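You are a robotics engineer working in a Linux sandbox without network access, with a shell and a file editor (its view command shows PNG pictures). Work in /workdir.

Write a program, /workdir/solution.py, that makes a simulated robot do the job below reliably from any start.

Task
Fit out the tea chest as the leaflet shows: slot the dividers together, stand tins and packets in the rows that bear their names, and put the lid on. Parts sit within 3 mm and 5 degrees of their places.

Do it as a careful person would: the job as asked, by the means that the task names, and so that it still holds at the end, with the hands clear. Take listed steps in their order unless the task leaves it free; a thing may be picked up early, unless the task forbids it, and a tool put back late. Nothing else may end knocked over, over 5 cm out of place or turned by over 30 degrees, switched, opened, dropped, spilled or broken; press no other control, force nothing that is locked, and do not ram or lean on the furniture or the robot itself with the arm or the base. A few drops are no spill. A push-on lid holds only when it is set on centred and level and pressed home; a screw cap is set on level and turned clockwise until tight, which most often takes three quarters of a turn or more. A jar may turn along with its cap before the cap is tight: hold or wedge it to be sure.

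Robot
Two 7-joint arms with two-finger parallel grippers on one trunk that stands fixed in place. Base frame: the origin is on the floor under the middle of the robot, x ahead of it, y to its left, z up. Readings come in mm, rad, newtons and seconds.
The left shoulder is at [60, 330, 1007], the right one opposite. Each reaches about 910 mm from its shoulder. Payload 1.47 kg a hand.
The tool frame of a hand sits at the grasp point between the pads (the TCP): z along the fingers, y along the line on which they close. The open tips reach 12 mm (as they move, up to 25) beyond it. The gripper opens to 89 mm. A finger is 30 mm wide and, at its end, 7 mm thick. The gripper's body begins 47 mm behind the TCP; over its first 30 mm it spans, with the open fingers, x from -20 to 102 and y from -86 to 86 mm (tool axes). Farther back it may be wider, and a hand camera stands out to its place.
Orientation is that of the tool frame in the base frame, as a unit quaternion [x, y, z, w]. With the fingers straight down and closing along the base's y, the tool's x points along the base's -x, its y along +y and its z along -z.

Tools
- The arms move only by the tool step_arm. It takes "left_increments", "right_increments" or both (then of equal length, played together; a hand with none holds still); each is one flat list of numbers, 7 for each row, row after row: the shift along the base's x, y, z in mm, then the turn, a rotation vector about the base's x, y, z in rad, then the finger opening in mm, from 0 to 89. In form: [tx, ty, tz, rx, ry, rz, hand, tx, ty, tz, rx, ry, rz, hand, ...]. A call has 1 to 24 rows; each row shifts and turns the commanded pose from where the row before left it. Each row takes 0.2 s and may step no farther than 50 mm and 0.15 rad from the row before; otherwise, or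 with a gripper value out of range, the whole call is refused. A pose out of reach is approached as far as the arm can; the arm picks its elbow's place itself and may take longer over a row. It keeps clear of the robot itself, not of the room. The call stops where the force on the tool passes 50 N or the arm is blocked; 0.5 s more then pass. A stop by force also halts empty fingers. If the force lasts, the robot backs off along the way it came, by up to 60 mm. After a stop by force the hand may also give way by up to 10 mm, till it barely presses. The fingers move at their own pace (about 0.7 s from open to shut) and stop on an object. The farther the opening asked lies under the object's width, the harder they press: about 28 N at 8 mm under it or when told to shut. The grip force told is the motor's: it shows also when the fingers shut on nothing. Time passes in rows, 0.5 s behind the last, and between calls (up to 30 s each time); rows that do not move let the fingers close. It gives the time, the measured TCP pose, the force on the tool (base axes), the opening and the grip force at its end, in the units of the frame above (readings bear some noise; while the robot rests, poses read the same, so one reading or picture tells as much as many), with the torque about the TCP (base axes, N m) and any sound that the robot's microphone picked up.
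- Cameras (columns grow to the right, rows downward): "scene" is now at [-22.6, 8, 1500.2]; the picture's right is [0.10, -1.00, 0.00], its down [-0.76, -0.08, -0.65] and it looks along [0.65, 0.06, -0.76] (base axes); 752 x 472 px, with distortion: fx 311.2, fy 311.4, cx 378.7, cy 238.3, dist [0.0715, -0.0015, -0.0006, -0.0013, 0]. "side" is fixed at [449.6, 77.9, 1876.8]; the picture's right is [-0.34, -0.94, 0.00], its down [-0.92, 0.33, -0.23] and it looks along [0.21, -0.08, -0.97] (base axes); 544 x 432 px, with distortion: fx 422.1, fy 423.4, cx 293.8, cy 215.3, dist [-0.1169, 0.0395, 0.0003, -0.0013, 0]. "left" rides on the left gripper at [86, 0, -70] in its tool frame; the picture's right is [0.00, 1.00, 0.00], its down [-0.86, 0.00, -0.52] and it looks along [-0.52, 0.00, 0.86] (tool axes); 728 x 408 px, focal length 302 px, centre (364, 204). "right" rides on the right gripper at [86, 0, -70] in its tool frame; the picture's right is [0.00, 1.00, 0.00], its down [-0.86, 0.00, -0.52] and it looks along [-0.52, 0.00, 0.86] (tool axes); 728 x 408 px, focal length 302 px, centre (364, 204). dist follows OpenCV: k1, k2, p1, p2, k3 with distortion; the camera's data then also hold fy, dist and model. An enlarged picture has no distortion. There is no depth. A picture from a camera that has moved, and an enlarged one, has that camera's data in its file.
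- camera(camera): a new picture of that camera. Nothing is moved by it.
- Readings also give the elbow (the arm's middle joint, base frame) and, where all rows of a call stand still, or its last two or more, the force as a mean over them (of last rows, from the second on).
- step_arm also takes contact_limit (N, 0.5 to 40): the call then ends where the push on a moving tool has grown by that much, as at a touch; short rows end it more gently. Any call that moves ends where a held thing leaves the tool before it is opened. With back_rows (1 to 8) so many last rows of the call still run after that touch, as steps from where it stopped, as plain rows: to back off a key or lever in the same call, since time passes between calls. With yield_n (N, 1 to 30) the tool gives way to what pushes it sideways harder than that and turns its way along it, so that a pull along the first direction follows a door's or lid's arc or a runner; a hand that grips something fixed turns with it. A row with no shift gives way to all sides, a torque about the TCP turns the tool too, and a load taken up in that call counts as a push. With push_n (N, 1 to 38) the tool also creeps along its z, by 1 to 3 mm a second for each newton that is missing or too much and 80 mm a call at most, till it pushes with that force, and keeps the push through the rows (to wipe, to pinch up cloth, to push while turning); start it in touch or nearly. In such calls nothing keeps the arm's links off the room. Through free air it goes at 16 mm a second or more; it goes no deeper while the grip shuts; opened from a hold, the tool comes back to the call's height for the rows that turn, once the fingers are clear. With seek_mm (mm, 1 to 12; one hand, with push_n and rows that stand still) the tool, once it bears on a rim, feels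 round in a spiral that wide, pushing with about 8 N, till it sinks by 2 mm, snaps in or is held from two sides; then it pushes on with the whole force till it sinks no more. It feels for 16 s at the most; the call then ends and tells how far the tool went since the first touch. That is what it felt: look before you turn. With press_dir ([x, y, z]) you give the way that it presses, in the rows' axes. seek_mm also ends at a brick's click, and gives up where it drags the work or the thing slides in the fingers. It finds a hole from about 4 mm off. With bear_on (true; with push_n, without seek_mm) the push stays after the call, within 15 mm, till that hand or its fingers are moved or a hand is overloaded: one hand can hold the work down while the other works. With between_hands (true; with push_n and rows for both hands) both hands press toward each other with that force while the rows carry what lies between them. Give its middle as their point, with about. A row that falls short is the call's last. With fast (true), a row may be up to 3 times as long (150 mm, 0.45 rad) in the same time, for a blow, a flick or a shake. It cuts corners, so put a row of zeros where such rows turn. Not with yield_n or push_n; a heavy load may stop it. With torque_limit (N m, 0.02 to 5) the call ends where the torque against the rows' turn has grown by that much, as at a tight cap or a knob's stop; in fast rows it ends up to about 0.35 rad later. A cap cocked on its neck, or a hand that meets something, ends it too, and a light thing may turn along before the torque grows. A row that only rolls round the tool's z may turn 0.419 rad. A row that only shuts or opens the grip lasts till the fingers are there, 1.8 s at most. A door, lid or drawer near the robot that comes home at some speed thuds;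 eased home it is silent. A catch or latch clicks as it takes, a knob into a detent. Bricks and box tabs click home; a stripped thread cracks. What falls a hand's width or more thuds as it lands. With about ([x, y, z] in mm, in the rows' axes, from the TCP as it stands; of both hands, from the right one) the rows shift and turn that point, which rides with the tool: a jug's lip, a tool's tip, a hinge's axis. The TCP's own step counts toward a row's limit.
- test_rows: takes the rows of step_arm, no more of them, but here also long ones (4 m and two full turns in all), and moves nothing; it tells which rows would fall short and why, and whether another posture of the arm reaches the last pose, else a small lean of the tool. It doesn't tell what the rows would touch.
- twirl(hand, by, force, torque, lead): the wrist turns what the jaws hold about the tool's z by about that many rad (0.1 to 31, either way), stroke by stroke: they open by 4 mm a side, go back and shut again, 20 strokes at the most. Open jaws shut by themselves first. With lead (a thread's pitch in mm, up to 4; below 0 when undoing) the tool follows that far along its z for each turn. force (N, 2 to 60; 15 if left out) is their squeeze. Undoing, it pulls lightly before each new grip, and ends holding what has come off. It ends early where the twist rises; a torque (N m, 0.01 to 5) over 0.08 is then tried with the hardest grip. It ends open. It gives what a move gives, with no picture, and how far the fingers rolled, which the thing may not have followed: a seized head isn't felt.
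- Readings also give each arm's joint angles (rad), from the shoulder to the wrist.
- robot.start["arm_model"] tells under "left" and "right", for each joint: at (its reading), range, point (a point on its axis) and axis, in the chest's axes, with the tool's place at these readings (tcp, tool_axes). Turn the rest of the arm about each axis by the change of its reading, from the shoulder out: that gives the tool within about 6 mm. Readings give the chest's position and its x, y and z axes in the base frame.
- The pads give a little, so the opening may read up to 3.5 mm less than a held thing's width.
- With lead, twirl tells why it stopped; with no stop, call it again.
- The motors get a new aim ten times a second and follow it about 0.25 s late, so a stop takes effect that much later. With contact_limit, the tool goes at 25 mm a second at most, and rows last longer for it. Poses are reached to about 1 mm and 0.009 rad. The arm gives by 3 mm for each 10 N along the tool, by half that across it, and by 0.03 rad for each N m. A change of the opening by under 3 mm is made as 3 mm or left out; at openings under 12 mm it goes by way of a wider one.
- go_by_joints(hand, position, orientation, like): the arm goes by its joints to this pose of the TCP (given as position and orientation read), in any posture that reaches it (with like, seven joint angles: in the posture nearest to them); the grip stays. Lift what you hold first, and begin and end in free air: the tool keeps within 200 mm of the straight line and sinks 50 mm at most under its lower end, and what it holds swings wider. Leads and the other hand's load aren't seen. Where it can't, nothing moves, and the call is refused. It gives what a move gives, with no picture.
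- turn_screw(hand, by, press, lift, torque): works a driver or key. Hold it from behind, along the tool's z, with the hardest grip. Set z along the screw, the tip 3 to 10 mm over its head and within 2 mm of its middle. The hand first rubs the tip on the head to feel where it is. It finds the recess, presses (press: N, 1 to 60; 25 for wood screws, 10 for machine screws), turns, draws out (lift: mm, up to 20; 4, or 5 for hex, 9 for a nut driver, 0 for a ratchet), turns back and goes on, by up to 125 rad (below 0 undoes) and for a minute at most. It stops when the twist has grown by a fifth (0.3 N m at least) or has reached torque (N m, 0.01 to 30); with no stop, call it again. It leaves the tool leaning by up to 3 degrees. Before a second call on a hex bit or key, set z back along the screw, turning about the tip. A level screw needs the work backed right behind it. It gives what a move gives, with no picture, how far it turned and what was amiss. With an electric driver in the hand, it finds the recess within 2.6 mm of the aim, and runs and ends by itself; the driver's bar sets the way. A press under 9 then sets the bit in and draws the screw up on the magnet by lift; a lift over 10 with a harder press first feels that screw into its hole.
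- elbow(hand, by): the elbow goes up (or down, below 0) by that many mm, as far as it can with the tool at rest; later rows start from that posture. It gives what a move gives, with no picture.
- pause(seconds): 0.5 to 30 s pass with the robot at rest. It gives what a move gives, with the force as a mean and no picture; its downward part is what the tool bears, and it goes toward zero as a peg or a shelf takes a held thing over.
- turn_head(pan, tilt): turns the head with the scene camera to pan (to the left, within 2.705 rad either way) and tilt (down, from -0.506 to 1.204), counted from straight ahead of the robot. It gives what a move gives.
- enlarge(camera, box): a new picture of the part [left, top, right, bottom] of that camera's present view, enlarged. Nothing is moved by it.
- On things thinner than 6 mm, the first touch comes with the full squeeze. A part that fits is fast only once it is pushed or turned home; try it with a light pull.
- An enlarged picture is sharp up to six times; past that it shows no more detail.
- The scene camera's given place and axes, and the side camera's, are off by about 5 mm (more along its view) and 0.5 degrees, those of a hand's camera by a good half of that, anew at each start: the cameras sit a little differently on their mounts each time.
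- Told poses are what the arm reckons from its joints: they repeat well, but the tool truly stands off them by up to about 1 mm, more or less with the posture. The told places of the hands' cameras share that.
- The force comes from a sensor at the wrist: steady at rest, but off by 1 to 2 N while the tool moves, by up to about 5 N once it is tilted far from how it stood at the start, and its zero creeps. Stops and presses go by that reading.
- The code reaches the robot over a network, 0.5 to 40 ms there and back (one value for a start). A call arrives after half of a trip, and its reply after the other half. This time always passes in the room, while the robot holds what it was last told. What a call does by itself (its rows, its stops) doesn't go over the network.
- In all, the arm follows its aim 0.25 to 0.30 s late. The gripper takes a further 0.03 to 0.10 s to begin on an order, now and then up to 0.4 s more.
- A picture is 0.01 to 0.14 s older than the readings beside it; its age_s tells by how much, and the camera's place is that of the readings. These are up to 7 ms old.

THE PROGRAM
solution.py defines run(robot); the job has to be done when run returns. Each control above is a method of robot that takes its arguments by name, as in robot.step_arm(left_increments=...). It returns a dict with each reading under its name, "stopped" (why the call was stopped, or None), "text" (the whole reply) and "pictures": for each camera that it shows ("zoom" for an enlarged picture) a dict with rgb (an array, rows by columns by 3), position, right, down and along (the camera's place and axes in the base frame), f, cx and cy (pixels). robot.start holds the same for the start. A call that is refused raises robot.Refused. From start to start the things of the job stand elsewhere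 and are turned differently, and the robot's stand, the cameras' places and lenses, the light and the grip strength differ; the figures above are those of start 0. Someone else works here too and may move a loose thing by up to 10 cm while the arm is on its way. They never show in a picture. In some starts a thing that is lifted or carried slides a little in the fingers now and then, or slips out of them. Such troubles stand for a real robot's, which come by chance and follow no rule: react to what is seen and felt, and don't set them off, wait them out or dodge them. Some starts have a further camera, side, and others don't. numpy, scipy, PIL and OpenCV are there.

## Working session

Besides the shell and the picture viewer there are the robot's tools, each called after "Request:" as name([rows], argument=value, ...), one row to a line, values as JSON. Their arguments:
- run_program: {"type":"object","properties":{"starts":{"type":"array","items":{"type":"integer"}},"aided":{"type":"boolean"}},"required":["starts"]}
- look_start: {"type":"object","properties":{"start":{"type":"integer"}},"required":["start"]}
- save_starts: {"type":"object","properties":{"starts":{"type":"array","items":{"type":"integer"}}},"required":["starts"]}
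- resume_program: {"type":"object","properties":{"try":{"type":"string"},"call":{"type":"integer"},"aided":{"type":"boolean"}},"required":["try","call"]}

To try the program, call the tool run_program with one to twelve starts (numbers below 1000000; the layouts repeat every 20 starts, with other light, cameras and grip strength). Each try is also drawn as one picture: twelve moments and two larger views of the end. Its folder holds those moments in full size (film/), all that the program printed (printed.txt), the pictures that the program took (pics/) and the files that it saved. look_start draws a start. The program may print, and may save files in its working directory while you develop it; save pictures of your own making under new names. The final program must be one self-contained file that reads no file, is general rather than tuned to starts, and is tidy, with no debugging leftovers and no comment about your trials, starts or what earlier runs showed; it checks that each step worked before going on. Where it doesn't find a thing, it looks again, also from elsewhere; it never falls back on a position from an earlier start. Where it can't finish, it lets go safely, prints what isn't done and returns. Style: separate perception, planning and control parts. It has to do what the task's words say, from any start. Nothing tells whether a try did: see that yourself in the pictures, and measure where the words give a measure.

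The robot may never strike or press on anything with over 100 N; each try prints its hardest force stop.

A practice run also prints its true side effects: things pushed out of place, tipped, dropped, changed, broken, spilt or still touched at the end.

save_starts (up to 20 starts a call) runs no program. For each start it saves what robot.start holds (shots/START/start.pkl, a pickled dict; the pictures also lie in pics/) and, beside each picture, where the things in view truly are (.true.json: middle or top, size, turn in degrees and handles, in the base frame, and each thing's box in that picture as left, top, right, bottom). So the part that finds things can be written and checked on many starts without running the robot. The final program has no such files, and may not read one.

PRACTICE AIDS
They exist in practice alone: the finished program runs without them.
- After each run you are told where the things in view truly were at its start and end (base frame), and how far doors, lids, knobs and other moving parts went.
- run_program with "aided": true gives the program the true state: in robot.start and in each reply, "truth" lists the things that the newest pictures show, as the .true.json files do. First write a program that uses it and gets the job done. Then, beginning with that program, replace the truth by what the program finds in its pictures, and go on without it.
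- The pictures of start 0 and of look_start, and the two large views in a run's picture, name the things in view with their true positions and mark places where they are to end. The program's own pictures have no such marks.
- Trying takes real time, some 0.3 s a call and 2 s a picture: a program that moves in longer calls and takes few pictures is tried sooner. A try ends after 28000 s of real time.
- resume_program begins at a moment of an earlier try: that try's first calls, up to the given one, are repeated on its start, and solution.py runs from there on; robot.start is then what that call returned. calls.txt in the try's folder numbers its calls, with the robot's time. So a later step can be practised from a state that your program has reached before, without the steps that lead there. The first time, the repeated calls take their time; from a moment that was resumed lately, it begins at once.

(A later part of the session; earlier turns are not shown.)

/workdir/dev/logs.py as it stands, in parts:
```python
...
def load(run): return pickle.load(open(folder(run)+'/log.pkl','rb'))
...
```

```bash
cd /workdir; cat src/50_planning.py src/60_control.py
```

```text
# ======================================================================================
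# Planning: places, reach, grasps and ways
# ======================================================================================

REACH = 640.0                   # the longest span from shoulder to wrist that is planned for
DOWN = np.diag([1.0, -1.0, -1.0])


class Place:
    """Where the leaflet puts a part, in the chest's frame."""

    def __init__(self, shape, position, yaw=0.0):
        self.shape, self.local = shape, level_pose(position, yaw)

    def goals(self, chest):
        """The poses that fill the place, each with what it costs: words should face the front."""
        step = 180 if self.shape not in GOODS else 15 if self.shape.is_round else 90
        return [(self.pose(chest) @ level_pose((0, 0, 0), degrees * DEG),
                 40.0 * (self.shape in GOODS and degrees != 0)) for degrees in range(0, 360, step)]

    def pose(self, chest):
        return chest.pose @ self.local

    def nearest_goal(self, chest, pose):
        return min((goal for goal, _ in self.goals(chest)), key=lambda goal: length(pose.turn_to(goal)))

    def misfit(self, chest, thing):
        """How far a thing is from this place, as a share of what is allowed."""
        goal = self.nearest_goal(chest, thing.pose)
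        turned = angle(goal.z, thing.pose.z) if self.shape.is_round else length(goal.turn_to(thing.pose))
        return max(length(thing.pose.p - goal.p) / 3, turned / (5 * DEG))


def leaflet(rows):
    """The places in the order in which they are filled."""
    middle = FLOOR + LONG.half[2]
    places = [Place(LONG, (x, 0, middle), np.pi / 2) for x in (-CELL / 2, CELL / 2)]
    places += [Place(SHORT, (0, y, middle)) for y in (-CELL, 0, CELL)]
    places += [Place(shape, (x, ROWS[rows.index(shape)], FLOOR + shape.half[2]))
               for shape in GOODS for x in (CELL, 0, -CELL)]
    return places + [Place(LID, (0, 0, LEDGE))]


def tool_axes(azimuth, lean=0.0, roll=0.0):
    """Fingers down, camera toward an azimuth; leant toward that, then rolled about it (degrees)."""
    return turn(azimuth * DEG * Z) @ turn(roll * DEG * X) @ turn(-lean * DEG * Y) @ DOWN


def bearing(side, tool):
    return heading(tool.p - SHOULDER[side])


def swing_and_azimuth(tool, near):
    """A tool's tilt as a rotation vector, and the azimuth of its camera nearest to a given one."""
    swing = unit(np.cross(-Z, tool.z)) * angle(-Z, tool.z)
    return swing, near + (heading(turn(-swing) @ tool.x) - near + np.pi) % (2 * np.pi) - np.pi


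def in_reach(side, tool):
    offset = tool.p - SHOULDER[side]
    along = offset @ tool.z
    if np.hypot(along - 246.8, length(offset - along * tool.z) - 76) > REACH:
        return False
    ahead = bearing(side, tool)
    swing, azimuth = swing_and_azimuth(tool, ahead)
    return length(swing) < 56 * DEG and abs(azimuth - ahead) < 150 * DEG


def between(side, start, end, pace, azimuth=None):
    """Poses from start to end, at most a pace apart; the wrist turns within its range."""
    swing_a, azimuth_a = swing_and_azimuth(start, bearing(side, start) if azimuth is None else azimuth)
    swing_b, azimuth_b = swing_and_azimuth(end, bearing(side, end))
    turning = np.hypot(length(swing_b - swing_a), azimuth_b - azimuth_a)
    count = int(np.ceil(max(length(end.p - start.p) / pace, turning / min(0.13, pace / 100), 1e-3)))
    return [Pose(start.p + share * (end.p - start.p), turn(swing_a + share * (swing_b - swing_a))
                 @ turn((azimuth_a + share * (azimuth_b - azimuth_a)) * Z) @ DOWN)
            for share in np.arange(1, count + 1) / count]


@functools.lru_cache(maxsize=None)
def hand_points(opening):
    return np.concatenate([box_surface(box, 7 if box[1, 2] > -20 else 18)[0]
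                           for box in hand_blocks(opening)])


def clearance(points, things, table):
    """The least distance from some points to the table and these things."""
    least = points[:, 2].min() - table
    for thing in things:
        corners = thing.corners
        near = ((points > corners.min(0) - 15) & (points < corners.max(0) + 15)).all(1)
        if near.any():
            least = min(least, thing.distance(points[near]).min())
    return least


class Grasp:
    """A way to hold a thing: the tool in the thing's frame as it closes, and once it holds it."""

    def __init__(self, closing, openings, cost, holding=None):
        self.closing, self.openings, self.cost = closing, openings, cost
        self.holding = holding or closing


def tool_at(tip, axes, opening):
    return Pose(np.asarray(tip) - fingertip(opening) * axes[:, 2], axes)


@functools.lru_cache(maxsize=None)
def goods_grasps(shape):
    """Across the top, with the fingers' lowest corners above the dividers once it is in its cell."""
    width, lowest = 2 * shape.half[0], 2 * LONG.half[2] + 2.5 - shape.half[2]
    grasps = []
    for azimuth in range(-180, 180, 15 if shape.is_round else 90):
        for lean in range(-54, 55, 3):
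            axes = tool_axes(azimuth, lean)
            uphill = axes[:, 0] * np.sign(lean)
            tip = lowest * Z + 15 * uphill[2] * Z + min(abs(lean) / 3, 5) * uphill * (1, 1, 0)
            cost = abs(lean - 6) + 8 * (lean < 0) + abs(azimuth) / 6
            grasps.append(Grasp(tool_at(tip, axes, width), (width + 17, width + 11, width + 6), cost))
    return grasps


@functools.lru_cache(maxsize=None)
def divider_grasps(shape):
    """A pinch at the middle of the upper edge. Rolled, it tips the divider in its holders."""
    top, thickness = shape.half[2], 2 * shape.half[1]
    grasps = []
    for azimuth, lean, roll in itertools.product((0, 180), (15, 10, 0, 25), range(-40, 41, 2)):
        axes, depth = tool_axes(azimuth, lean, roll), 12 - min(abs(roll) / 10, 3)
        facing_sign = np.sign(axes[1, 2]) or 1.0
        tipped = turn(facing_sign * min(abs(roll), 11) * DEG * X)
        foot = np.array([0, 0.6 * facing_sign * (roll != 0), -top])
        near = foot + tipped @ (0, -facing_sign * thickness / 2, 2 * top - depth)
        far = foot + tipped @ (0, facing_sign * thickness / 2, 2 * top)
        tip = near + axes[:, 1] * ((far - near) @ axes[:, 1]) / 2
        holding = tool_at((0, 0, top - depth), tool_axes(azimuth, lean), thickness)
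        grasps.append(Grasp(tool_at(tip, axes, thickness), (22, 18, 14), abs(roll) + abs(lean - 14) / 2, holding))
    return grasps


@functools.lru_cache(maxsize=None)
def lid_grasps(_):
    """By the head of the knob."""
    return [Grasp(tool_at((KNOB[0] - 12) * Z, tool_axes(azimuth, lean), 2 * KNOB[1]), (54,), abs(lean - 10))
            for azimuth in range(-180, 180, 30) for lean in range(-20, 31, 5)]


def grasps_of(shape):
    return (goods_grasps if shape in GOODS else divider_grasps if shape in DIVIDERS else lid_grasps)(shape)


def grip_width(shape):
    return 2 * (KNOB[1] if shape is LID else shape.half[1])


class Transfer:
    """A planned move of a thing: which arm, how it holds it, and where it leaves it."""

    def __init__(self, thing, side, grasp, opening, goal, cost):
        self.thing, self.side, self.grasp, self.opening = thing, side, grasp, opening
        self.goal, self.cost = goal, cost

    @property
    def tool(self):
        return self.thing.pose @ self.grasp.closing


def hover_over(thing, tool, opening):
    """The tool raised, and drawn back as it points, till the fingers are over the thing."""
    way = unit(Z - (thing.shape in DIVIDERS) * tool.z * 3)
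    lowest = tool(hand_points(opening))[:, 2].min()
    return tool + way * (thing.corners[:, 2].max() + 8 - lowest) / way[2]


def free_opening(world, thing, side, grasp):
    """The widest opening with which the hand gets round a thing untouched, or None."""
    tool, others = thing.pose @ grasp.closing, world.besides(thing)
    for opening in grasp.openings:
        hover = hover_over(thing, tool, opening)
        poses = [tool.toward(hover, share) for share in (0, 0.5, 1)]
        if in_reach(side, hover) and all(
                clearance(pose(hand_points(opening)), others, world.table) > 2 for pose in poses):
            return opening
    return None


def plan_transfer(world, thing, goals, sides=tuple(SIDES)):
    """The best way to bring a thing to one of the goals (pose, cost), or None."""
    options, swings = [], [length(thing.pose.turn_to(goal)) for goal, _ in goals]
    for grasp, side in itertools.product(grasps_of(thing.shape), sides):
        tool = thing.pose @ grasp.closing
        if in_reach(side, tool):
            cost = grasp.cost + abs(swing_and_azimuth(tool, bearing(side, tool))[1] - bearing(side, tool)) * 2
            cost += 20 * (side != ("right" if thing.shape in GOODS else "left"))
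            options += [(cost + extra + 2 * swing, side, grasp, goal) for (goal, extra), swing in zip(goals, swings)]
    openings, others = {}, world.besides(thing)
    for cost, side, grasp, goal in sorted(options, key=lambda option: option[0]):
        tool = goal @ grasp.holding
        if openings.get((side, grasp), 0) is None or not (in_reach(side, tool) and in_reach(side, tool + 60 * Z)):
            continue
        if (side, grasp) not in openings:
            openings[side, grasp] = free_opening(world, thing, side, grasp)
        if openings[side, grasp] and clearance(tool(hand_points(grasp.openings[-1])), others, world.table) > 1.5:
            return Transfer(thing, side, grasp, openings[side, grasp], goal, cost)
    return None


def way_over(side, start, end, points, things, table, margin):
    """Corners of a way up, across and down that keeps points of the tool frame clear."""
    lowest = min(start.p[2], end.p[2])
    for height in np.arange(lowest, lowest + 240, 4):
        corners = [pose + max(height - pose.p[2], 0) * Z for pose in (start, end)]
        poses = [corners[0], *between(side, *corners, 14)[:-1]]
        if all(clearance(pose(points), things, table) > margin for pose in poses):
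            break
    return [*corners, end]

# ======================================================================================
# Control: the arms and the cameras
# ======================================================================================

class Trouble(Exception):
    """A step did not go as planned; the scene has to be looked at anew."""


class Arm:
    """One arm, with the thing that it holds."""

    def __init__(self, rig, side):
        self.rig, self.side = rig, side
        self.aim = min(self.opening, 88.0)
        self.load = self.in_hand = None
        self.zero = np.zeros(3)         # the force reading with nothing touched
        self.lead = np.zeros(3)         # how far nudges have put the aim ahead of the tool
        self.home = Pose((430, 420 * SIDES[side], 1000), tool_axes(0, 10))

    def reading(self, name):
        return self.rig.readings[f"{self.side}_{name}"]

    @property
    def pose(self):
        return Pose(self.reading("position"), Rotation.from_quat(self.reading("orientation")).as_matrix())

    @property
    def opening(self):
        return float(self.reading("opening"))

    @property
    def force(self):
        return np.array(self.reading("wrist_force")) - self.zero

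    @property
    def solids(self):
        return arm_solids(self.side, self.pose, self.opening, np.array(self.reading("elbow")))

    def tare(self):
        self.zero = np.array(self.reading("wrist_force"))

    def take(self, thing, in_hand):
        self.load, self.in_hand = thing, in_hand
        thing.pose, thing.held = self.pose @ in_hand, True

    def forget_load(self):
        if self.load:
            self.load.held, self.load = False, None

    def tool_for(self, pose):
        """The tool's pose that puts the held thing at this pose."""
        return pose @ self.in_hand.inverse()

    def send(self, steps, touch=None):
        """Play steps (shift, turn). With touch (N), stop at a touch and return whether one came."""
        limit = {} if touch is None else {"contact_limit": touch}
        for first in range(0, len(steps), 24):
            rows = [float(v) for step in steps[first:first + 24] for v in (*step, self.aim)]
            stopped = self.rig.call("step_arm", **{f"{self.side}_increments": rows}, **limit)["stopped"]
            if self.load:
                self.load.pose = self.pose @ self.in_hand
                if self.opening < grip_width(self.load.shape) - 4 or "left the tool" in (stopped or ""):
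                    name = self.load.shape.name
                    self.forget_load()
                    raise Trouble(f"the {name} slipped out of the fingers")
            if stopped and touch is None:
                raise Trouble(f"the {self.side} arm stopped: {stopped}")
            if stopped:
                return True
        return False

    def move(self, *corners, pace=40.0, touch=None):
        """Go through these poses in straight lines, pausing at each."""
        here, steps = self.pose, []
        azimuth = bearing(self.side, here) + SIDES[self.side] * self.reading("joint angles")[6]
        for corner in corners:
            if steps and length(corner.p - here.p) < 0.5 and length(here.turn_to(corner)) < 0.005:
                continue
            steps += [np.zeros(6)] * bool(steps)
            for pose in between(self.side, here, corner, pace, azimuth):
                steps.append(np.r_[pose.p - here.p, here.turn_to(pose)])
                here = pose
            azimuth = None
        steps[0][:3] -= self.lead
        self.lead = np.zeros(3)
        touched = self.send(steps, touch)
        if not touched and length(self.pose.p - here.p) > 12:
            raise Trouble(f"the {self.side} arm fell short")
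        return touched

    def settle(self, target, tries=3):
        """Correct the last bit, which the joints' friction holds back."""
        for _ in range(tries):
            if length(self.pose.p - target.p) < 0.7 and length(self.pose.turn_to(target)) < 0.007:
                break
            self.move(target, pace=10)

    def nudge(self, shift, turning=(0, 0, 0), rows=1):
        """Shift and turn the arm's aim, wherever the tool itself stands."""
        aim = self.pose.p + self.lead + shift
        self.send([np.r_[shift, turning] / rows] * rows)
        self.lead = aim - self.pose.p

    def touch_down(self, depth):
        """Lower the tool till it bears lightly on something, and tell whether it does."""
        self.tare()
        lowest = self.pose + -depth * Z
        for _ in range(4):
            self.move(lowest, pace=2.5, touch=5)
            self.nudge(-2 * Z)
            if self.force[2] > 2:
                return True
        return False

    def grip(self, opening):
        self.aim = float(np.clip(opening, 0, 88))
        self.send([np.zeros(6)])

    def let_go(self, opening):
        self.forget_load()
        self.grip(opening)

    def unfold(self):
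        """Go home, into the posture that the work is planned for."""
        try:
            self.rig.call("go_by_joints", hand=self.side, position=self.home.p.tolist(),
                          orientation=Rotation.from_matrix(self.home.R).as_quat().tolist(),
                          like=[0.0, -0.4, 0.0, 2.3, 0.0, 0.9, 0.0])
        except self.rig.robot.Refused:
            pass
        if length(self.pose.p - self.home.p) > 20 or length(self.pose.turn_to(self.home)) > 0.1:
            self.move(self.home)


class Rig:
    """The robot: its latest readings, its arms and its cameras."""

    def __init__(self, robot):
        self.robot, self.readings = robot, dict(robot.start)
        self.arms = {side: Arm(self, side) for side in SIDES}
        self.mounts = {"scene": Mount((5, 5, 10), 0.6), **{side: Mount((3, 3, 6), 0.35) for side in SIDES}}
        self.head = None

    def call(self, name, **arguments):
        reply = getattr(self.robot, name)(**arguments)
        self.readings.update(reply)
        return reply

    def as_view(self, camera, picture):
        return View(picture, self.mounts[camera], [s for arm in self.arms.values() for s in arm.solids])

    def turn_head(self, pan, tilt):
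        self.call("turn_head", pan=pan, tilt=tilt)
        self.head = self.as_view("scene", self.call("camera", camera="scene")["pictures"]["scene"])

    def view(self, side):
        return self.as_view(side, self.call("camera", camera=side)["pictures"][side])

    def enlarge(self, camera, low, high, size):
        """A view that takes in these pixels of a camera's picture, as large as is sharp."""
        half = size * np.clip(((high - low) / size).max(), 1 / 6, 1) / 2
        middle = np.clip((low + high) / 2, half, size - half)
        box = [int(round(v)) for v in (*(middle - half), *(middle + half))]
        return self.as_view(camera, self.call("enlarge", camera=camera, box=box)["pictures"]["zoom"])

    def zoom(self, camera, points):
        """A view that takes in these points."""
        if camera == "scene":
            pixels, size = self.head.project(points), self.head.size
        else:
            seen, size = (self.arms[camera].pose @ EYE).local(points), np.array([728, 408])
            pixels = size / 2 + 302 * seen[:, :2] / np.maximum(seen[:, 2:], 1)
        return self.enlarge(camera, pixels.min(0) - 6, pixels.max(0) + 6, size)
```

```bash
cd /workdir; cat src/65_lookout.py src/70_skills.py src/80_job.py; cat dev/shim.py
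```

```text
# ======================================================================================
# Looking: which pictures to take, to keep the world up to date
# ======================================================================================

class Lookout:
    def __init__(self, rig):
        self.rig, self.world = rig, None

    def find_chest(self):
        for pan, tilt in ((0.0, 0.8), (0.4, 0.8), (-0.4, 0.8), (0.0, 1.1), (0.0, 0.5)):
            self.rig.turn_head(pan, tilt)
            size = self.rig.head.size
            for share in (0.25, 0.15):
                chest = find_chest(self.rig.enlarge("scene", size * (0.5 - share), size * (0.5 + share), size))
                if chest:
                    return chest
        raise Trouble("the chest was not found")

    def feel_table(self, arm):
        """The height of the table, from a light touch on the floor of the chest."""
        chest, start = self.world.chest.pose, arm.pose
        arm.aim = 0.0
        arm.move(tool_at(chest.p + (FLOOR + 22) * Z, tool_axes(0), 0))
        if arm.touch_down(42):
            self.world.table = arm.pose((0, 0, fingertip(arm.opening)))[2] - FLOOR
        arm.move(start)

    def begin(self):
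        """Find the chest, and bring all cameras to agree on where it is."""
        for _ in range(3):
            self.world = World(self.find_chest())
            chest = self.world.chest
            views = [self.rig.zoom("scene", chest.corners)]
            for side, sign in SIDES.items():
                arm = self.rig.arms[side]
                arm.move(Pose(chest.pose.p + (-30, 10 * sign, 172), tool_axes(0, 15)))
                views.append(self.rig.view(side))
                if side == "left":
                    self.feel_table(arm)
                arm.move(Pose(chest.pose.p + (-50, 75 * sign, 155), tool_axes(-83 * sign, 25)))
                views.append(self.rig.view(side))
                arm.move(arm.home)
            if len({view.mount for view in self.world.calibrate(views)}) == len(self.rig.mounts):
                self.world.read_rows(views[0])
                return
        raise Trouble("the cameras do not agree on the chest")

    def tiles(self, middles):
        """Scene views of patches of the table, given by their middles from the chest's."""
        patch = np.array(list(itertools.product((-130, 180), (-165, 165), (0, 50))))
        return [self.rig.zoom("scene", self.world.chest.pose.p + (*middle, 0) + patch) for middle in middles]

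    def views_from_above(self):
        """The table from the hands' cameras, which see what the head's can't."""
        views = []
        for side, aside in (("left", (300, 60)), ("right", (-330, -120))):
            arm = self.rig.arms[side]
            for y in aside:
                arm.move(Pose(self.world.chest.pose.p + (-10, y, 200), tool_axes(0, 22)))
                views.append(self.rig.view(side))
            arm.move(arm.home)
        return views

    def survey(self):
        """Check every known part against new pictures, and look for those that are missing."""
        world = self.world
        views = self.tiles([(0, 0), (0, 300), (0, -300)])
        if not world.track_chest(views):
            world.move_chest(self.find_chest().pose)
            views = self.tiles([(0, 0), (0, 300), (0, -300)])
            world.track_chest(views)
        for thing in [t for t in world.things if t.shape in KIT and not t.seated]:
            known = thing.pose
            if world.shows(views, thing) > 0.2 and world.track(views, world.resting_guess(thing, 2, 1)) < SEEN:
                world.things.remove(thing)
            elif length(thing.pose.p - known.p) < 1.6 and length(known.turn_to(thing.pose)) < 2 * DEG:
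                thing.pose = known
        for shape in KIT:
            world.find(views, shape, False)

    def look_at(self, arm, thing):
        """Make sure of a resting thing with the hand's camera."""
        world, views = self.world, [self.rig.view(arm.side)]
        inside = world.in_chest(thing) and world.track_chest(views)
        turning = 3 if thing.shape in GOODS else 0.7
        if world.track(views, world.resting_guess(thing, 2, turning), inside) < SEEN:
            raise Trouble(f"the {thing.shape.name} is not where it was")
        if thing.shape in GOODS:
            thing.pose = thing.pose.turned((word_turn(views[0], thing) or 0) * thing.pose.z)

    def views_of_work(self, arm, thing, helper=None):
        """The thing and the chest from the hand, and for large things from afar as well."""
        world, views = self.world, [self.rig.view(arm.side)]
        seen = world.track_chest(views)
        for camera in ("scene", helper.side) if helper else ():
            view = self.rig.zoom(camera, np.concatenate([thing.corners, world.chest.corners]))
            sighted = world.sight_chest(view)
            if sighted:
                world.register(view, sighted)
                view.slack.sigma = Slack(1.2, 0.08).sigma
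                views.append(view)
        if not seen and len(views) == 1:
            raise Trouble("the chest is not where it was")
        return views

    def measure_load(self, arm, helper=None):
        """Measure how the held thing sits in the fingers, and where the chest is from it."""
        thing, tool = arm.load, arm.pose
        views = self.views_of_work(arm, thing, helper)
        askew = 1.5 if thing.shape is LID else 0.7
        for scale in (1, 3):
            guess = Guess(thing, scale * np.array([2, 0.4, 2]), scale * np.array([askew, 3, askew]),
                          tool.R, tool((0, 0, 18)))
            if self.world.track(views, guess, anchored=True) >= SEEN:
                rolled = word_turn(views[0], thing) if thing.shape.is_round else None
                if rolled and np.cos(rolled) > np.cos(20 * DEG):
                    thing.pose = thing.pose.turned(rolled * thing.pose.z)
                arm.take(thing, tool.inverse() @ thing.pose)
                return
        raise Trouble(f"the {thing.shape.name} is not seen in the hand")

    def check_placed(self, arm, thing, helper=None):
        views = self.views_of_work(arm, thing, helper)
        if self.world.track(views, self.world.resting_guess(thing, 1.5, 1.5), anchored=True) < SEEN:
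            raise Trouble(f"the {thing.shape.name} is not where it was let go")

    def check_lid(self, arm, lid, helper):
        """The lid hides the chest, but it sinks to the ledge only where the chest is under it."""
        views = [self.rig.view(arm.side), *(self.rig.zoom(camera, lid.corners) for camera in ("scene", helper.side))]
        for view in views[1:]:
            view.slack.sigma = Slack(1.2, 0.08).sigma
        seat = lid.pose
        if self.world.track(views, Guess(lid, 2, 0.7)) < SEEN:
            raise Trouble("the lid is not where it was let go")
        if self.world.level(lid):
            lid.pose, lid.seated = seat, True

# ======================================================================================
# Skills: taking, carrying and placing
# ======================================================================================

class Hands:
    def __init__(self, rig, lookout):
        self.rig, self.lookout, self.world = rig, lookout, lookout.world

    def travel(self, arm, end):
        """Go up, across and down to a pose, clear of all things."""
        points, margin, pace = hand_points(round(max(arm.aim, arm.opening))), 14, 45
        if arm.load:
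            points = np.concatenate([points, arm.in_hand(arm.load.shape.points[:500])])
            margin, pace = 9 + 6 * (arm.load.shape is LONG), 25
        things = self.world.besides(arm.load)
        arm.move(*way_over(arm.side, arm.pose, end, points, things, self.world.table, margin), pace=pace)

    def park(self, arm):
        if length(arm.pose.p - arm.home.p) > 5:
            lifted = arm.pose + max(0, self.world.table + 130 - arm.pose.p[2]) * Z
            arm.move(lifted, arm.home)

    def post_helper(self, arm):
        """Set the other hand where its camera sees the chest from the side."""
        helper = next(other for other in self.rig.arms.values() if other is not arm)
        sign = SIDES[helper.side]
        post = Pose(self.world.chest.pose.p + (-30, 290 * sign, 190), tool_axes(90 * sign, -20))
        if length(helper.pose.p - post.p) > 15:
            helper.aim = 88.0
            self.travel(helper, post)
        return helper

    def approach(self, plan):
        """Hover over a thing and look at it. Tells whether the plan still fits."""
        arm, planned = self.rig.arms[plan.side], plan.tool
        arm.aim = float(plan.opening)
        self.travel(arm, hover_over(plan.thing, planned, plan.opening))
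        self.lookout.look_at(arm, plan.thing)
        return length(plan.tool.p - planned.p) < 3 and length(planned.turn_to(plan.tool)) < 5 * DEG

    def take(self, plan):
        arm, thing, tool = self.rig.arms[plan.side], plan.thing, plan.tool
        width = grip_width(thing.shape)
        hover = hover_over(thing, tool, plan.opening)
        arm.settle(hover, 1)
        if arm.move(tool, pace=5, touch=7):
            raise Trouble(f"the fingers met something at the {thing.shape.name}")
        arm.settle(tool, 1)
        arm.tare()
        arm.grip(width - 14)
        if not width - 3.5 < arm.opening < width + 6:
            arm.grip(plan.opening)
            raise Trouble(f"the fingers missed the {thing.shape.name}")
        arm.take(thing, (arm.pose.inverse() @ tool) @ plan.grasp.holding.inverse())
        if thing.shape in DIVIDERS:
            self.draw_out(arm)

    def draw_out(self, arm):
        """Draw a divider out of its holders, giving way to them."""
        start = arm.pose.p[2]
        for _ in range(16):
            self.feel(arm, (1.5 if arm.force[2] < -1.5 else 4) * Z)
            if arm.pose.p[2] - start > 13:
                return
            if arm.force[2] < -14:
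                break
        arm.nudge(-arm.lead)
        self.leave(arm, 20)
        raise Trouble("the divider is stuck")

    def stand(self, arm, place, goal):
        """Stand a tin or packet in its cell."""
        thing = arm.load
        self.travel(arm, arm.tool_for(goal) + 38 * Z)
        self.lookout.measure_load(arm)
        seat = place.nearest_goal(self.world.chest, goal)
        target = arm.tool_for(seat)
        arm.move(target + 34 * Z, target + 5 * Z, pace=12)
        arm.settle(target + 5 * Z, 2)
        arm.move(target + -3 * Z, pace=2, touch=4)
        self.leave(arm, grip_width(thing.shape) + 7)
        thing.pose = seat
        self.lookout.check_placed(arm, thing)

    def leave(self, arm, opening):
        thing = arm.load
        arm.let_go(opening)
        arm.move(hover_over(thing, arm.pose, round(opening)) + 4 * Z, pace=12)

    @staticmethod
    def feel(arm, shift=(0, 0, 0), turning=(0, 0, 0), lean=(0, 0, 0)):
        """A small step that also gives way sideways, till the tool leans with the given force."""
        push = (arm.force + lean) * (1, 1, 0)
        give = np.clip(0.4 * (push - np.clip(push, -0.4, 0.4)), -1.2, 1.2)
        arm.nudge(shift + give, turning, rows=1 + int(length(shift) / 2))

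    def enter(self, arm, seat):
        """Get both ends of a divider inside the walls: dip one, lay it to its wall, then level."""
        half_length, _, half_height = arm.load.shape.half
        out = seat.x * (np.sign(arm.pose.x @ seat.x) or 1)
        corner = seat.p + half_length * out - half_height * Z
        tilt, dip = 9.5 / (2 * half_length) * np.cross(Z, out), 5.0
        entry = arm.tool_for(seat.turned(tilt, corner) + ((RIM - FLOOR - dip) * Z - 1.6 * out))
        arm.move(entry + (dip + 5) * Z, pace=8)
        arm.settle(entry + (dip + 5) * Z)
        arm.tare()
        for _ in range(3):
            arm.nudge(-(dip + 5) / 3 * Z, rows=2)
            if arm.force[2] > 2:
                return False
        lean = 2.0 * out
        for _ in range(10):
            if arm.force @ out < -1.2:
                break
            self.feel(arm, lean=lean)
        touch = corner + (RIM - FLOOR) * Z
        for _ in range(4):
            self.feel(arm, arm.pose.turned(-tilt / 4, touch).p - arm.pose.p, -tilt / 4, lean)
            for _ in range(3):
                if arm.force @ out < -0.8 and arm.force[2] < 2:
                    break
                self.feel(arm, lean=1.5 * lean)
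        arm.nudge(0.5 * (arm.force @ out) * out - 0.5 * out)
        return True

    def push_home(self, arm, seat):
        """Lower a divider to its seat, working it to and fro where its slots catch."""
        sweeps = itertools.chain(*([side * 3.5 * seat.x] * 4 for side in (-1, 1, -1, 1)))
        for _ in range(45):
            height, push = arm.load.pose.p[2] - seat.p[2], arm.force[2]
            if height < 5 and push > 8:
                return True
            if height < 5 or push < 3.5:
                self.feel(arm, -np.clip(3 - 0.4 * push, 1.2, 3) * Z)
                continue
            lean = next(sweeps, None)
            if lean is None:
                return False
            self.feel(arm, 0.3 * (push - 4.5) * Z, lean=lean * -np.sign(arm.pose.x @ seat.x))
        return False

    def slot_in(self, arm, place, goal):
        """Slot a divider into the chest."""
        thing, helper = arm.load, self.post_helper(arm)
        self.travel(arm, arm.tool_for(goal) + 46 * Z)
        for _ in range(4):
            self.lookout.measure_load(arm, helper)
            seat = place.nearest_goal(self.world.chest, goal)
            if self.enter(arm, seat) and self.push_home(arm, seat):
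                self.leave(arm, 20)
                thing.pose = seat
                self.lookout.check_placed(arm, thing, helper)
                return
            arm.move(arm.pose + (seat.p[2] + 46 - thing.pose.p[2]) * Z, pace=6)
        raise Trouble(f"the {thing.shape.name} does not go in")

    def cover(self, arm, place, goal):
        """Put the lid on and press it home."""
        thing, helper = arm.load, self.post_helper(arm)
        self.travel(arm, arm.tool_for(goal) + 56 * Z)
        for _ in range(4):
            for height in (30, 24):
                self.lookout.measure_load(arm, helper)
                seat = place.nearest_goal(self.world.chest, goal)
                target = arm.tool_for(seat)
                arm.move(target + max(thing.pose.p[2] - seat.p[2], height) * Z, target + height * Z, pace=8)
            arm.settle(target + height * Z)
            arm.tare()
            for _ in range(20):
                self.feel(arm, -(3 if arm.force[2] < 3 else 2) * Z)
                if arm.force[2] > 14:
                    break
            if thing.pose.p[2] - seat.p[2] < 2.5:
                self.leave(arm, 54)
                thing.pose = seat
                self.lookout.check_lid(arm, thing, helper)
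                return
            arm.move(arm.pose + (seat.p[2] + 32 - thing.pose.p[2]) * Z, pace=6)
        raise Trouble("the lid does not go on")

    def put_down(self, arm, origin):
        """Get rid of a held thing safely: back where it was, or a divider right where it is."""
        shape = arm.load.shape
        if shape not in DIVIDERS:
            self.travel(arm, arm.tool_for(origin) + 20 * Z)
        arm.touch_down(arm.load.corners[:, 2].min() - self.world.table + 8)
        self.leave(arm, grip_width(shape) + 10)

# ======================================================================================
# The job
# ======================================================================================

GOOD_ENOUGH = 0.72              # the share of the allowed error up to which a part is left be


class Job:
    def __init__(self, robot):
        self.rig = Rig(robot)
        self.lookout = Lookout(self.rig)
        self.world = self.hands = self.origin = None
        self.places = []

    def occupant(self, place):
        return next((thing for thing in self.world.of_kind(place.shape)
                     if place.misfit(self.world.chest, thing) < GOOD_ENOUGH), None)

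    def open_places(self):
        return [place for place in self.places if not self.occupant(place)]

    def begin(self):
        for arm in self.rig.arms.values():
            arm.unfold()
        self.lookout.begin()
        self.world, self.hands = self.lookout.world, Hands(self.rig, self.lookout)
        self.places = leaflet(self.world.rows)
        self.lookout.survey()
        self.world.add_holders()

    def step_back(self):
        """Empty the hands, take them out of the way and look at everything."""
        for arm in self.rig.arms.values():
            if arm.load:
                self.hands.put_down(arm, self.origin)
            self.hands.park(arm)
            arm.unfold()
        self.lookout.survey()

    def choose(self, place):
        """The best transfer of a loose thing to a place."""
        chest = self.world.chest
        placed = [self.occupant(other) for other in self.places]
        loose = [thing for thing in self.world.of_kind(place.shape) if thing not in placed]
        plans = [plan_transfer(self.world, thing, place.goals(chest)) for thing in loose]
        plans = [plan for plan in plans if plan]
        if not plans:
            raise Trouble(f"no {place.shape.name} is at hand")
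        return min(plans, key=lambda plan: plan.cost + length(plan.thing.pose.p - plan.goal.p) / 30)

    def fill(self, place):
        for _ in range(3):
            if self.occupant(place):
                return
            plan = self.choose(place)
            for arm in self.rig.arms.values():
                if arm.side != plan.side and place.shape not in DIVIDERS:
                    self.hands.park(arm)
            if self.hands.approach(plan):
                break
        self.origin = plan.thing.pose
        self.hands.take(plan)
        skill = (self.hands.stand if place.shape in GOODS else
                 self.hands.slot_in if place.shape in DIVIDERS else self.hands.cover)
        skill(self.rig.arms[plan.side], place, plan.goal)
        if place.shape in DIVIDERS and self.occupant(place):
            plan.thing.pose, plan.thing.seated = place.nearest_goal(self.world.chest, plan.thing.pose), True

    def work(self):
        self.begin()
        inspected, troubles = False, 0
        while self.open_places() and troubles < 5:
            place = self.open_places()[0]
            try:
                if place.shape is LID and not inspected:
                    inspected = True
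                    self.step_back()
                else:
                    inspected = inspected and place.shape is LID
                    self.fill(place)
            except Trouble as trouble:
                print(f"Looking again: {trouble}.")
                troubles += 1
                self.step_back()
        for arm in self.rig.arms.values():
            self.hands.park(arm)


def run(robot):
    job = Job(robot)
    try:
        job.work()
    except Trouble as trouble:
        print(f"Stopped: {trouble}.")
    left = [place.shape.name for place in job.open_places()] if job.places else ["everything"]
    print("Not done: " + ", ".join(left) + "." if left else "The tea chest is fitted out.")

# ---- development shim: records every call and reply ----
import pickle as _pk, time as _tm, traceback as _tb
np.set_printoptions(precision=1, suppress=True, linewidth=220)
_out = None; _rec = None; _job = None
def _P(*a):
    if _out: print(f'[{len(_rec.log) - 1}]', *a, file=_out, flush=True)
class _Rec:
    def __init__(s, robot):
        s._r = robot; s.start = robot.start; s.Refused = robot.Refused; s.log = [('start', {}, {k: v for k, v in robot.start.items() if k != 'pictures'})]; s.truth = robot.start.get('truth'); s.t = 0
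    def __getattr__(s, name):
        f = getattr(s._r, name)
        def call(**kw):
            try: r = f(**kw)
            except s.Refused as e:
                s.log.append((name, kw, 'REFUSED ' + str(e))); _P('REFUSED', name, e); raise
            s.truth = r.get('truth', s.truth); s.t = r.get('time_s', s.t)
            q = dict(r)
            if q.get('pictures'):
                q['pictures'] = {k: dict(v, rgb=None) for k, v in q['pictures'].items()}
            if _job and _job.lookout.world:
                w = _job.lookout.world
                q['state'] = dict(things=[(t.shape.name, t.pose.p.copy(), t.pose.R.copy(), t.held, t.seated) for t in w.things], mounts={k: m.value.copy() for k, m in _job.rig.mounts.items()}, table=w.table, gains={k: m.gains.tolist() for k, m in _job.rig.mounts.items()})
            s.log.append((name, kw, q)); return r
        return call
def _truth(thing):
    c = [t for t in _rec.truth or [] if t['name'] == thing.shape.name]
    if not c: return ''
    t = min(c, key=lambda t: length(t['centre'] - thing.pose.p))
    return f"| true-est {t['centre'] - thing.pose.p} yaw {t['yaw']} tilt {t['tilt']}" if length(t['centre'] - thing.pose.p) < 60 else '| no truth near'
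def _pp(p):
    return f'{p.p} yaw {heading(p.x) / DEG:.1f} up {np.arcsin(p.z[:2]) / DEG}' + ('' if p.z[2] > .7 else f' Z {p.z[2]:.2f}')
def _wrap(cls, name, before=None, after=None):
    if not hasattr(cls, name): return
    raw = cls.__dict__[name]; static = isinstance(raw, staticmethod); f = raw.__func__ if static else raw
    def g(*a, **k):
        if before: before(*a, **k)
        try: r = f(*a, **k)
        except Trouble as e:
            if not getattr(e, 'told', 0): e.told = 1; _P('TROUBLE', e)
            raise
        if after: after(r, *a, **k)
        return r
    setattr(cls, name, staticmethod(g) if static else g)
_wrap(World, 'track', after=lambda r, w, views, guess, *a, **k: _P(f'  track {guess.thing.shape.name[:6]} n{len(views)} {r:.2f} {_pp(guess.thing.pose)} d {guess.value[:3]} {guess.value[3:] / DEG}', _truth(guess.thing)))
_wrap(World, 'calibrate', after=lambda r, w, views: _P('calibrate', len(r), _pp(w.chest.pose), [(v.mount.value[:3], v.mount.value[3:] * 1e3) for v in views[::2]]))
_wrap(Arm, 'send', after=lambda r, arm, steps, *a, **k: _P(f'    {arm.side[0]} t{_rec.t:.0f} n{len(steps)} {np.sum(steps, 0)[:3]} -> {arm.pose.p} F {arm.force} op {arm.opening}', 'TOUCH' * bool(r), (f'load {_pp(arm.load.pose)} {_truth(arm.load)}') if arm.load else ''))
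_wrap(Job, 'fill', before=lambda j, place, *a: _P('FILL', place.shape.name, place.local.p, f'cpu {_tm.process_time():.0f}'), after=lambda r, j, place, *a: _P('FILLED misfit', [round(place.misfit(j.world.chest, t), 2) for t in j.world.of_kind(place.shape)]))
for _n in ('enter', 'push_home', 'approach', 'take', 'put_down'):
    _wrap(Hands, _n, after=lambda r, *a, _n=_n, **k: _P(_n, r))
_wrap(Lookout, 'survey', before=lambda *a, **k: _P('SURVEY'), after=lambda r, l, *a, **k: _P('SURVEYED missing', [s.name for s in l.world.missing()], f'cpu {_tm.process_time():.0f}'))
def _setjob(r, j, robot):
    global _job; _job = j
_wrap(Job, '__init__', after=_setjob)
_RESUME = None
def _resume(job):
    st, readings = _RESUME; shapes = {s.name: s for s in (CHEST, HOLDER, *KIT)}; things = []
    for n, p, R, held, seated in st['things']:
        things.append(Thing(shapes[n], Pose(p, R))); things[-1].seated = seated
    w = World(things[0]); w.things = things; w.table = st['table']; w.rows = GOODS
    for k, m in job.rig.mounts.items(): m.value = np.array(st['mounts'][k]); m.gains = np.float32(st['gains'].get(k, (1, 1, 1)))
    job.lookout.world = job.world = w; job.hands = Hands(job.rig, job.lookout); job.places = leaflet(w.rows)
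    job.rig.turn_head(0.0, 0.8)
    for place in job.places[:5]:
        t = job.occupant(place)
        if t: t.pose, t.seated = place.nearest_goal(w.chest, t.pose), True
    if _THEN: exec(_THEN, globals(), locals())
_run = run
def run(robot):
    global _out, _rec
    _rec = _Rec(robot)
    if _RESUME: _rec.start = {**_RESUME[1], **robot.start}; Job.begin = _resume
    _out = open('notes.txt', 'w')
    try: _run(_rec)
    except BaseException: print(_tb.format_exc()[-1500:])
    finally:
        _pk.dump(_rec.log, open('log.pkl', 'wb')); print('calls', len(_rec.log), 'pics', sum(l[0] in ('camera', 'enlarge') for l in _rec.log), 'cpu', round(_tm.process_time()), 'sim', _rec.t)
```

```bash
cd /workdir; ls runs | tail -15; cat nt; cat dev/e5.py; ./nt 013_start109 296 312 | cut -c1-230; python3 - <<'E'
import pickle
L=pickle.load(open('runs/013_start109/log.pkl','rb'))
for i in range(301,310):
    n,k,r=L[i]
    if isinstance(r,dict):
        print(i,n,{a:(b if not isinstance(b,list) or len(b)<8 else len(b)) for a,b in k.items()},r.get('stopped'),r.get('right_position'),r.get('right_joint angles'))
        print('    ',r['text'][:300].replace('\n',' | '))
    else: print(i,n,r)
E
```

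```text
011_start100
012_start1
012_start102
012_start103
012_start104
012_start105
012_start106
012_start107
012_start2
012_start3
012_start4
013_start105
013_start108
013_start109
013_start110
#!/bin/bash
# nt run from to : notes between call numbers
awk -v a=$2 -v b=$3 '{n=$1; gsub(/[\[\]]/,"",n); if(n+0>=a && n+0<=b) print}' $(ls -d /workdir/runs/$1* | awk "{print length, \$0}" | sort -n | head -1 | cut -d" " -f2)/notes.txt | sed 's/load //; s/true-est//; s/  */ /g; s/\[ /[/g' | cut -c1-200

# ---- experiment: tumble goods and photograph them ----
def _work(job):
    job.begin(); W=job.world; rnd=np.random.default_rng(int(abs(job.rig.mounts['scene'].value[0])*1e4))
    for place in job.places[:5+int(rnd.integers(0,5))]:
        try: job.fill(place)
        except Trouble: job.step_back()
    job.step_back()
    for k in range(6):
        try:
            loose=[t for t in W.things if t.shape in GOODS and not W.in_chest(t)]
            if not loose: break
            t=loose[rnd.integers(len(loose))]
            plan=plan_transfer(W,t,[(t.pose,0)],('right',))
            if not plan: continue
            job.hands.approach(plan); job.hands.take(plan); arm=job.rig.arms['right']
            others=[o for o in loose if o is not t]
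            if k%2==0 and others: p=others[rnd.integers(len(others))].pose.p+(*rnd.uniform(-35,35,2),62)
            elif k==3: p=t.pose.p+(0,0,40)
            else: p=W.chest.pose.p+(rnd.uniform(-90,60),rnd.uniform(-150,20),34+25+15)
            goal=Pose(p,t.pose.R)
            if k==3: goal=goal.turned(50*DEG*Y)
            job.hands.travel(arm,arm.tool_for(goal)+(0,-30,0))
            arm.forget_load()
            job.rig.call('step_arm',right_increments=[0,15,0,0,0,0,52.,0,20,0,0,0,0,52.,0,20,0,0,0,0,52.,0,20,0,0,0,0,52.])
            W.things.remove(t); arm.aim=60.
            arm.move(arm.pose+60*Z)
        except Trouble as e: pass
        job.step_back(); _P('DATA'); job.lookout.views_from_above()
Job.work=_work
[297] r t412 n11 [-231.1 -339.4 73.7] -> [431.1 -419.2 999.5] F [0.4 -0.1 0.1] op 59.5 
[298] r t416 n10 [253.8 109.5 -194.4] -> [684.3 -310.9 806.3] F [0.4 -0.1 0.1] op 63.5 
[299] track milk t n1 0.84 [683.5 -311.1 751.9] yaw 0.0 up [-0. 0.] d [-1.8 -1.4 0.2] [-0. -0. 0.] | [0.5 -0.9 0.1] yaw -90.0 tilt 0
[299] approach True
[300] r t417 n1 [-1.2 -0.2 -1. ] -> [683.3 -310.7 803.8] F [0.4 0. 0.1] op 63.5 
[301] r t419 n5 [-0.2 -0.4 -20.9] -> [682.8 -310.8 782.7] F [0.4 -0.2 0.2] op 63.5 
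[302] r t420 n1 [0.3 -0.3 0.2] -> [682.8 -311.9 782.8] F [0.3 0. 0.2] op 63.5 
[303] r t421 n1 [0. 0. 0.] -> [682.8 -312. 782.9] F [0.1 -0.2 0.1] op 46.8 
[303] take None
[304] r t423 n9 [24. -30. 29.5] -> [694.6 -326.8 804. ] F [0.1 -0.2 -1.1] op 46.8 [681.8 -326. 775.8] yaw -2.7 up [25.7 0.2] | [0.2 -1. 0.2] yaw -90.0 tilt 26
[307] r t428 n34 [-102.2 660.5 -11.5] -> [675.1 -180.2 792.1] F [-10.8 -6.3 30.6] op 46.8 [667.1 -175.7 762.5] yaw -21.0 up [16.8 -7.1] | [-0.1 -1.3 -0.5] yaw -109.0 tilt 18
[307] TROUBLE the right arm fell short
301 step_arm {'right_increments': 35, 'contact_limit': 7} None [682.8, -310.8, 782.7] [0.199, 0.681, -0.197, 1.674, 0.188, 0.702, -0.049]
     time_s: 419.0 | left_position: [430.6, 417.1, 999.6] | left_orientation: [0.996, -0.002, 0.085, 0.003] | left_wrist_force: [-0.7, 0.2, 0.8] | left_moment: [-0.02, -0.08, -0.01] | left_opening: 20.0 | left_grasp_force: 0.1 | left_joint angles: [0.148, -0.483, -0.354, 2.423, -0.147, 1.011, -0.119] | left_elbow: [-29.
302 step_arm {'right_increments': [0.3138064833194676, -0.26244433852127713, 0.2265230601976782, -0.005997991906473542, -0.0004729906279654439, -0.006428148202453634, 64.0]} None [682.8, -311.9, 782.8] [0.209, 0.681, -0.208, 1.674, 0.182, 0.702, -0.033]
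     time_s: 419.8 | left_position: [430.7, 417.1, 999.6] | left_orientation: [0.996, -0.002, 0.085, 0.003] | left_wrist_force: [-0.6, 0.3, 0.8] | left_moment: [-0.03, -0.06, -0.01] | left_opening: 20.0 | left_grasp_force: 0.0 | left_joint angles: [0.148, -0.483, -0.354, 2.423, -0.147, 1.012, -0.119] | left_elbow: [-29.
303 step_arm {'right_increments': [0.0, 0.0, 0.0, 0.0, 0.0, 0.0, 33.0]} None [682.8, -312.0, 782.9] [0.208, 0.681, -0.208, 1.674, 0.182, 0.703, -0.033]
     time_s: 420.7 | left_position: [430.7, 417.1, 999.6] | left_orientation: [0.996, -0.002, 0.085, 0.003] | left_wrist_force: [-0.7, 0.2, 0.8] | left_mean force: [-0.69, 0.25, 0.79] | left_moment: [-0.02, -0.08, -0.01] | left_opening: 20.0 | left_grasp_force: 0.0 | left_joint angles: [0.148, -0.483, -0.354, 2.423, -0.
304 step_arm {'right_increments': 63} None [694.6, -326.8, 804.0] [0.035, 1.325, -0.14, 0.374, 0.117, 1.792, 0.024]
     time_s: 422.8 | left_position: [430.7, 417.1, 999.6] | left_orientation: [0.996, -0.002, 0.085, 0.003] | left_wrist_force: [-0.7, 0.2, 0.7] | left_moment: [-0.02, -0.08, -0.02] | left_opening: 20.0 | left_grasp_force: 0.1 | left_joint angles: [0.148, -0.483, -0.354, 2.423, -0.147, 1.011, -0.119] | left_elbow: [-29.
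305 go_by_joints {'hand': 'left', 'position': [430.0, 420.0, 1000.0], 'orientation': [0.9961946980917454, 0.0, 0.08715574274765815, 0.0], 'like': [0.0, -0.4, 0.0, 2.3, 0.0, 0.9, 0.0]} None [694.8, -326.7, 804.3] [0.035, 1.318, -0.138, 0.384, 0.117, 1.787, 0.024]
     time_s: 424.6 | left_position: [430.2, 419.4, 999.9] | left_orientation: [0.996, -0.003, 0.085, -0.001] | left_wrist_force: [-0.7, 0.3, 0.8] | left_moment: [-0.03, -0.08, -0.01] | left_opening: 20.0 | left_grasp_force: 0.0 | left_joint angles: [-0.035, -0.461, -0.197, 2.424, -0.061, 1.002, -0.195] | left_elbow: [-2
306 step_arm {'right_increments': 168} None [692.4, -327.6, 826.5] [0.03, 1.274, -0.108, 0.401, 0.087, 1.813, 0.03]
     time_s: 425.9 | left_position: [429.9, 420.2, 1000.0] | left_orientation: [0.996, -0.003, 0.086, -0.001] | left_wrist_force: [-0.7, 0.2, 0.9] | left_moment: [-0.01, -0.08, -0.01] | left_opening: 20.0 | left_grasp_force: 0.0 | left_joint angles: [-0.035, -0.463, -0.199, 2.426, -0.061, 1.004, -0.197] | left_elbow: [-
307 step_arm {'right_increments': 70} None [675.1, -180.2, 792.1] [0.202, 0.918, -0.01, 1.154, 0.136, 1.253, 0.513]
     time_s: 428.5 | left_position: [429.0, 420.0, 1000.3] | left_orientation: [0.996, -0.003, 0.086, -0.001] | left_wrist_force: [-0.6, 0.2, 0.9] | left_moment: [-0.02, -0.07, -0.01] | left_opening: 20.0 | left_grasp_force: 0.1 | left_joint angles: [-0.035, -0.463, -0.199, 2.426, -0.061, 1.004, -0.197] | left_elbow: [-Traceback (most recent call last):
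  File "<stdin>", line 4, in <module>
IndexError: list index out of range
```

```bash
cd /workdir; cat dev/slips.py; python3 dev/slips.py 01 | cut -c1-220
```

```text
import sys; sys.path.insert(0,'/workdir/dev')
from logs import *
import re
np.set_printoptions(precision=0,suppress=True,linewidth=200)
for f in sorted(glob.glob('/workdir/runs/'+sys.argv[1]+'*')):
    run=f.split('/')[-1]; log=load(run)
    for l in open(f+'/notes.txt'):
        if 'TROUBLE' not in l: continue
        c=int(l[1:l.index(']')]); print(run,l.strip())
        n,kw,r=log[c]
        if 'slipped' in l:
            side=[k for k in kw if 'incr' in k][0].split('_')[0]
            p0=[x[2][side+'_position'] for x in log[:c] if not isinstance(x[2],str) and side+'_position' in x[2]][-1]
            print('    from',np.array(p0),'went',np.array(r[side+'_position'])-p0,'of',np.reshape(kw[side+'_increments'],(-1,7)).sum(0)[:3],r['stopped'],[x for x in r['text'].split('\n') if 'sound' in x or 'hear' in x])
        T=lambda rng:[x[2]['truth'] for x in rng if not isinstance(x[2],str) and x[2].get('truth')]
        a=[t for ts in T(log[max(0,c-40):c]) for t in ts]; b=T(log[c:c+10])
        for t in (b[-1] if b else []):
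            if a and min([np.linalg.norm(np.array(t['centre'])-u['centre']) for u in T(log[20:c-1])[-1]+T(log[:30])[-1] if u['name']==t['name']]+[999])>3 and not(abs(t['centre'][1]-40)<130 and t['tilt']==0 and 745<t['centre'][2]<763 and abs(t['centre'][0]-669)<70): print('    now',t['name'],t['centre'],'yaw',t['yaw'],'tilt',t['tilt'])
010_start100 [11] TROUBLE no tea packet is at handTraceback (most recent call last):
  File "/workdir/dev/slips.py", line 18, in <module>
    if a and min([np.linalg.norm(np.array(t['centre'])-u['centre']) for u in T(log[20:c-1])[-1]+T(log[:30])[-1] if u['name']==t['name']]+[999])>3 and not(abs(t['centre'][1]-40)<130 and t['tilt']==0 and 745<t['centre'][2]<763 and abs(t['centre'][0]-669)<70): print('    now',t['name'],t['centre'],'yaw',t['yaw'],'tilt',t['tilt'])
                                                                             ~~~~~~~~~~~~~~^^^^
IndexError: list index out of range
```

```bash
cd /workdir; python3 - <<'E'
import pickle
L=pickle.load(open('runs/013_start109/log.pkl','rb'))
for i in (304,306,307):
    n,k,r=L[i]
    print(i,[x for x in r['text'].split('\n') if not x.startswith(('left_','right_','chest','head'))], r['stopped'], [k for k in r if not k.startswith(('left_','right_'))])
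E
python3 dev/slips.py 012 | cut -c1-220; python3 dev/slips.py 013 2>&1| cut -c1-220 | grep -A2 slipped
```

```text
304 ['time_s: 422.8', 'right hand out of reach, approached as far as the arm can: row 7 (row 7: the arm is stretched; short by 6.0 mm and 0.122 rad)', "right joints allow a turn about the tool's z of: [3.142, -3.142]"] None ['stopped', 'text', 'time_s', 'right hand out of reach, approached as far as the arm can', "right joints allow a turn about the tool's z of", 'chest position', 'chest axes', 'head pan, tilt', 'truth', 'pictures', 'state']
306 ['time_s: 425.9', 'right hand out of reach, approached as far as the arm can: row 2 (row 2: the arm is stretched; short by 23.0 mm and 0.0 rad)', "right joints allow a turn about the tool's z of: [3.142, -3.142]"] None ['stopped', 'text', 'time_s', 'right hand out of reach, approached as far as the arm can', "right joints allow a turn about the tool's z of", 'chest position', 'chest axes', 'head pan, tilt', 'truth', 'pictures', 'state']
307 ['time_s: 428.5', "right joints allow a turn about the tool's z of: [2.793, -4.014]"] None ['stopped', 'text', 'time_s', "right joints allow a turn about the tool's z of", 'chest position', 'chest axes', 'head pan, tilt', 'truth', 'pictures', 'state']
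012_start1 [355] TROUBLE the tea packet is not where it was
    now tea packet [669.0, -301.0, 753.0] yaw -91.0 tilt 0
012_start103 [388] TROUBLE the sugar packet is not where it was
012_start105 [25] TROUBLE the long divider is not where it was
012_start105 [86] TROUBLE the long divider is not where it was
012_start105 [95] TROUBLE the long divider is not where it was
012_start105 [103] TROUBLE the long divider is not where it was
012_start105 [111] TROUBLE the long divider is not where it was
012_start106 [74] TROUBLE no long divider is at hand
012_start107 [266] TROUBLE the milk tin is not where it was
012_start107 [319] TROUBLE the cocoa tin slipped out of the fingers
    from [ 599. -236.  783.] went [ 5. 26. 44.] of [ 71. 308.  45.] stopped in row 5 (right hand): the held thing left the tool; the commanded pose is now the measured one []
    now cocoa tin [598.0, -229.0, 754.0] yaw -91.0 tilt 0
012_start107 [414] TROUBLE the sugar packet slipped out of the fingers
    from [ 599. -388.  783.] went [ 25. 120.  42.] of [ 70. 329.  45.] stopped in row 9 (right hand): the held thing left the tool; the commanded pose is now the measured one []
    now sugar packet [610.0, -320.0, 753.0] yaw -90.0 tilt 0
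012_start2 [404] TROUBLE the sugar packet slipped out of the fingers
    from [ 769. -389.  784.] went [-4.  8. 68.] of [-165.  329.   46.] stopped in row 5 (right hand): the held thing left the tool; the commanded pose is now the measured one []
    now sugar packet [772.0, -385.0, 753.0] yaw -96.0 tilt 0
012_start3 [385] TROUBLE the sugar packet slipped out of the fingers
    from [ 684. -235.  784.] went [ 9. 25. 44.] of [ 51. 177.  46.] stopped in row 5 (right hand): the held thing left the tool; the commanded pose is now the measured one []
    now sugar packet [690.0, -225.0, 753.0] yaw -79.0 tilt 0
013_start108 [327] TROUBLE the milk tin slipped out of the fingers
    from [ 684. -314.  783.] went [-10.  54.  60.] of [-80. 452.  60.] stopped in row 7 (right hand): the held thing left the tool; the commanded pose is now the measured one []
    now milk tin [679.0, -321.0, 752.0] yaw -77.0 tilt 0
--
013_start109 [131] TROUBLE the short divider slipped out of the fingers
    from [594. 333. 783.] went [ 14. -73.  36.] of [  69. -359.   38.] stopped in row 7 (left hand): the held thing left the tool; the commanded pose is now the measured one []
    now short divider [595.0, 338.0, 742.0] yaw -90.0 tilt 0
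--
013_start110 [172] TROUBLE the short divider slipped out of the fingers
    from [557. 340. 783.] went [ 10. -30.  52.] of [ 106. -300.   38.] stopped in row 6 (left hand): the held thing left the tool; the commanded pose is now the measured one []
013_start110 [317] TROUBLE the right arm fell short
```

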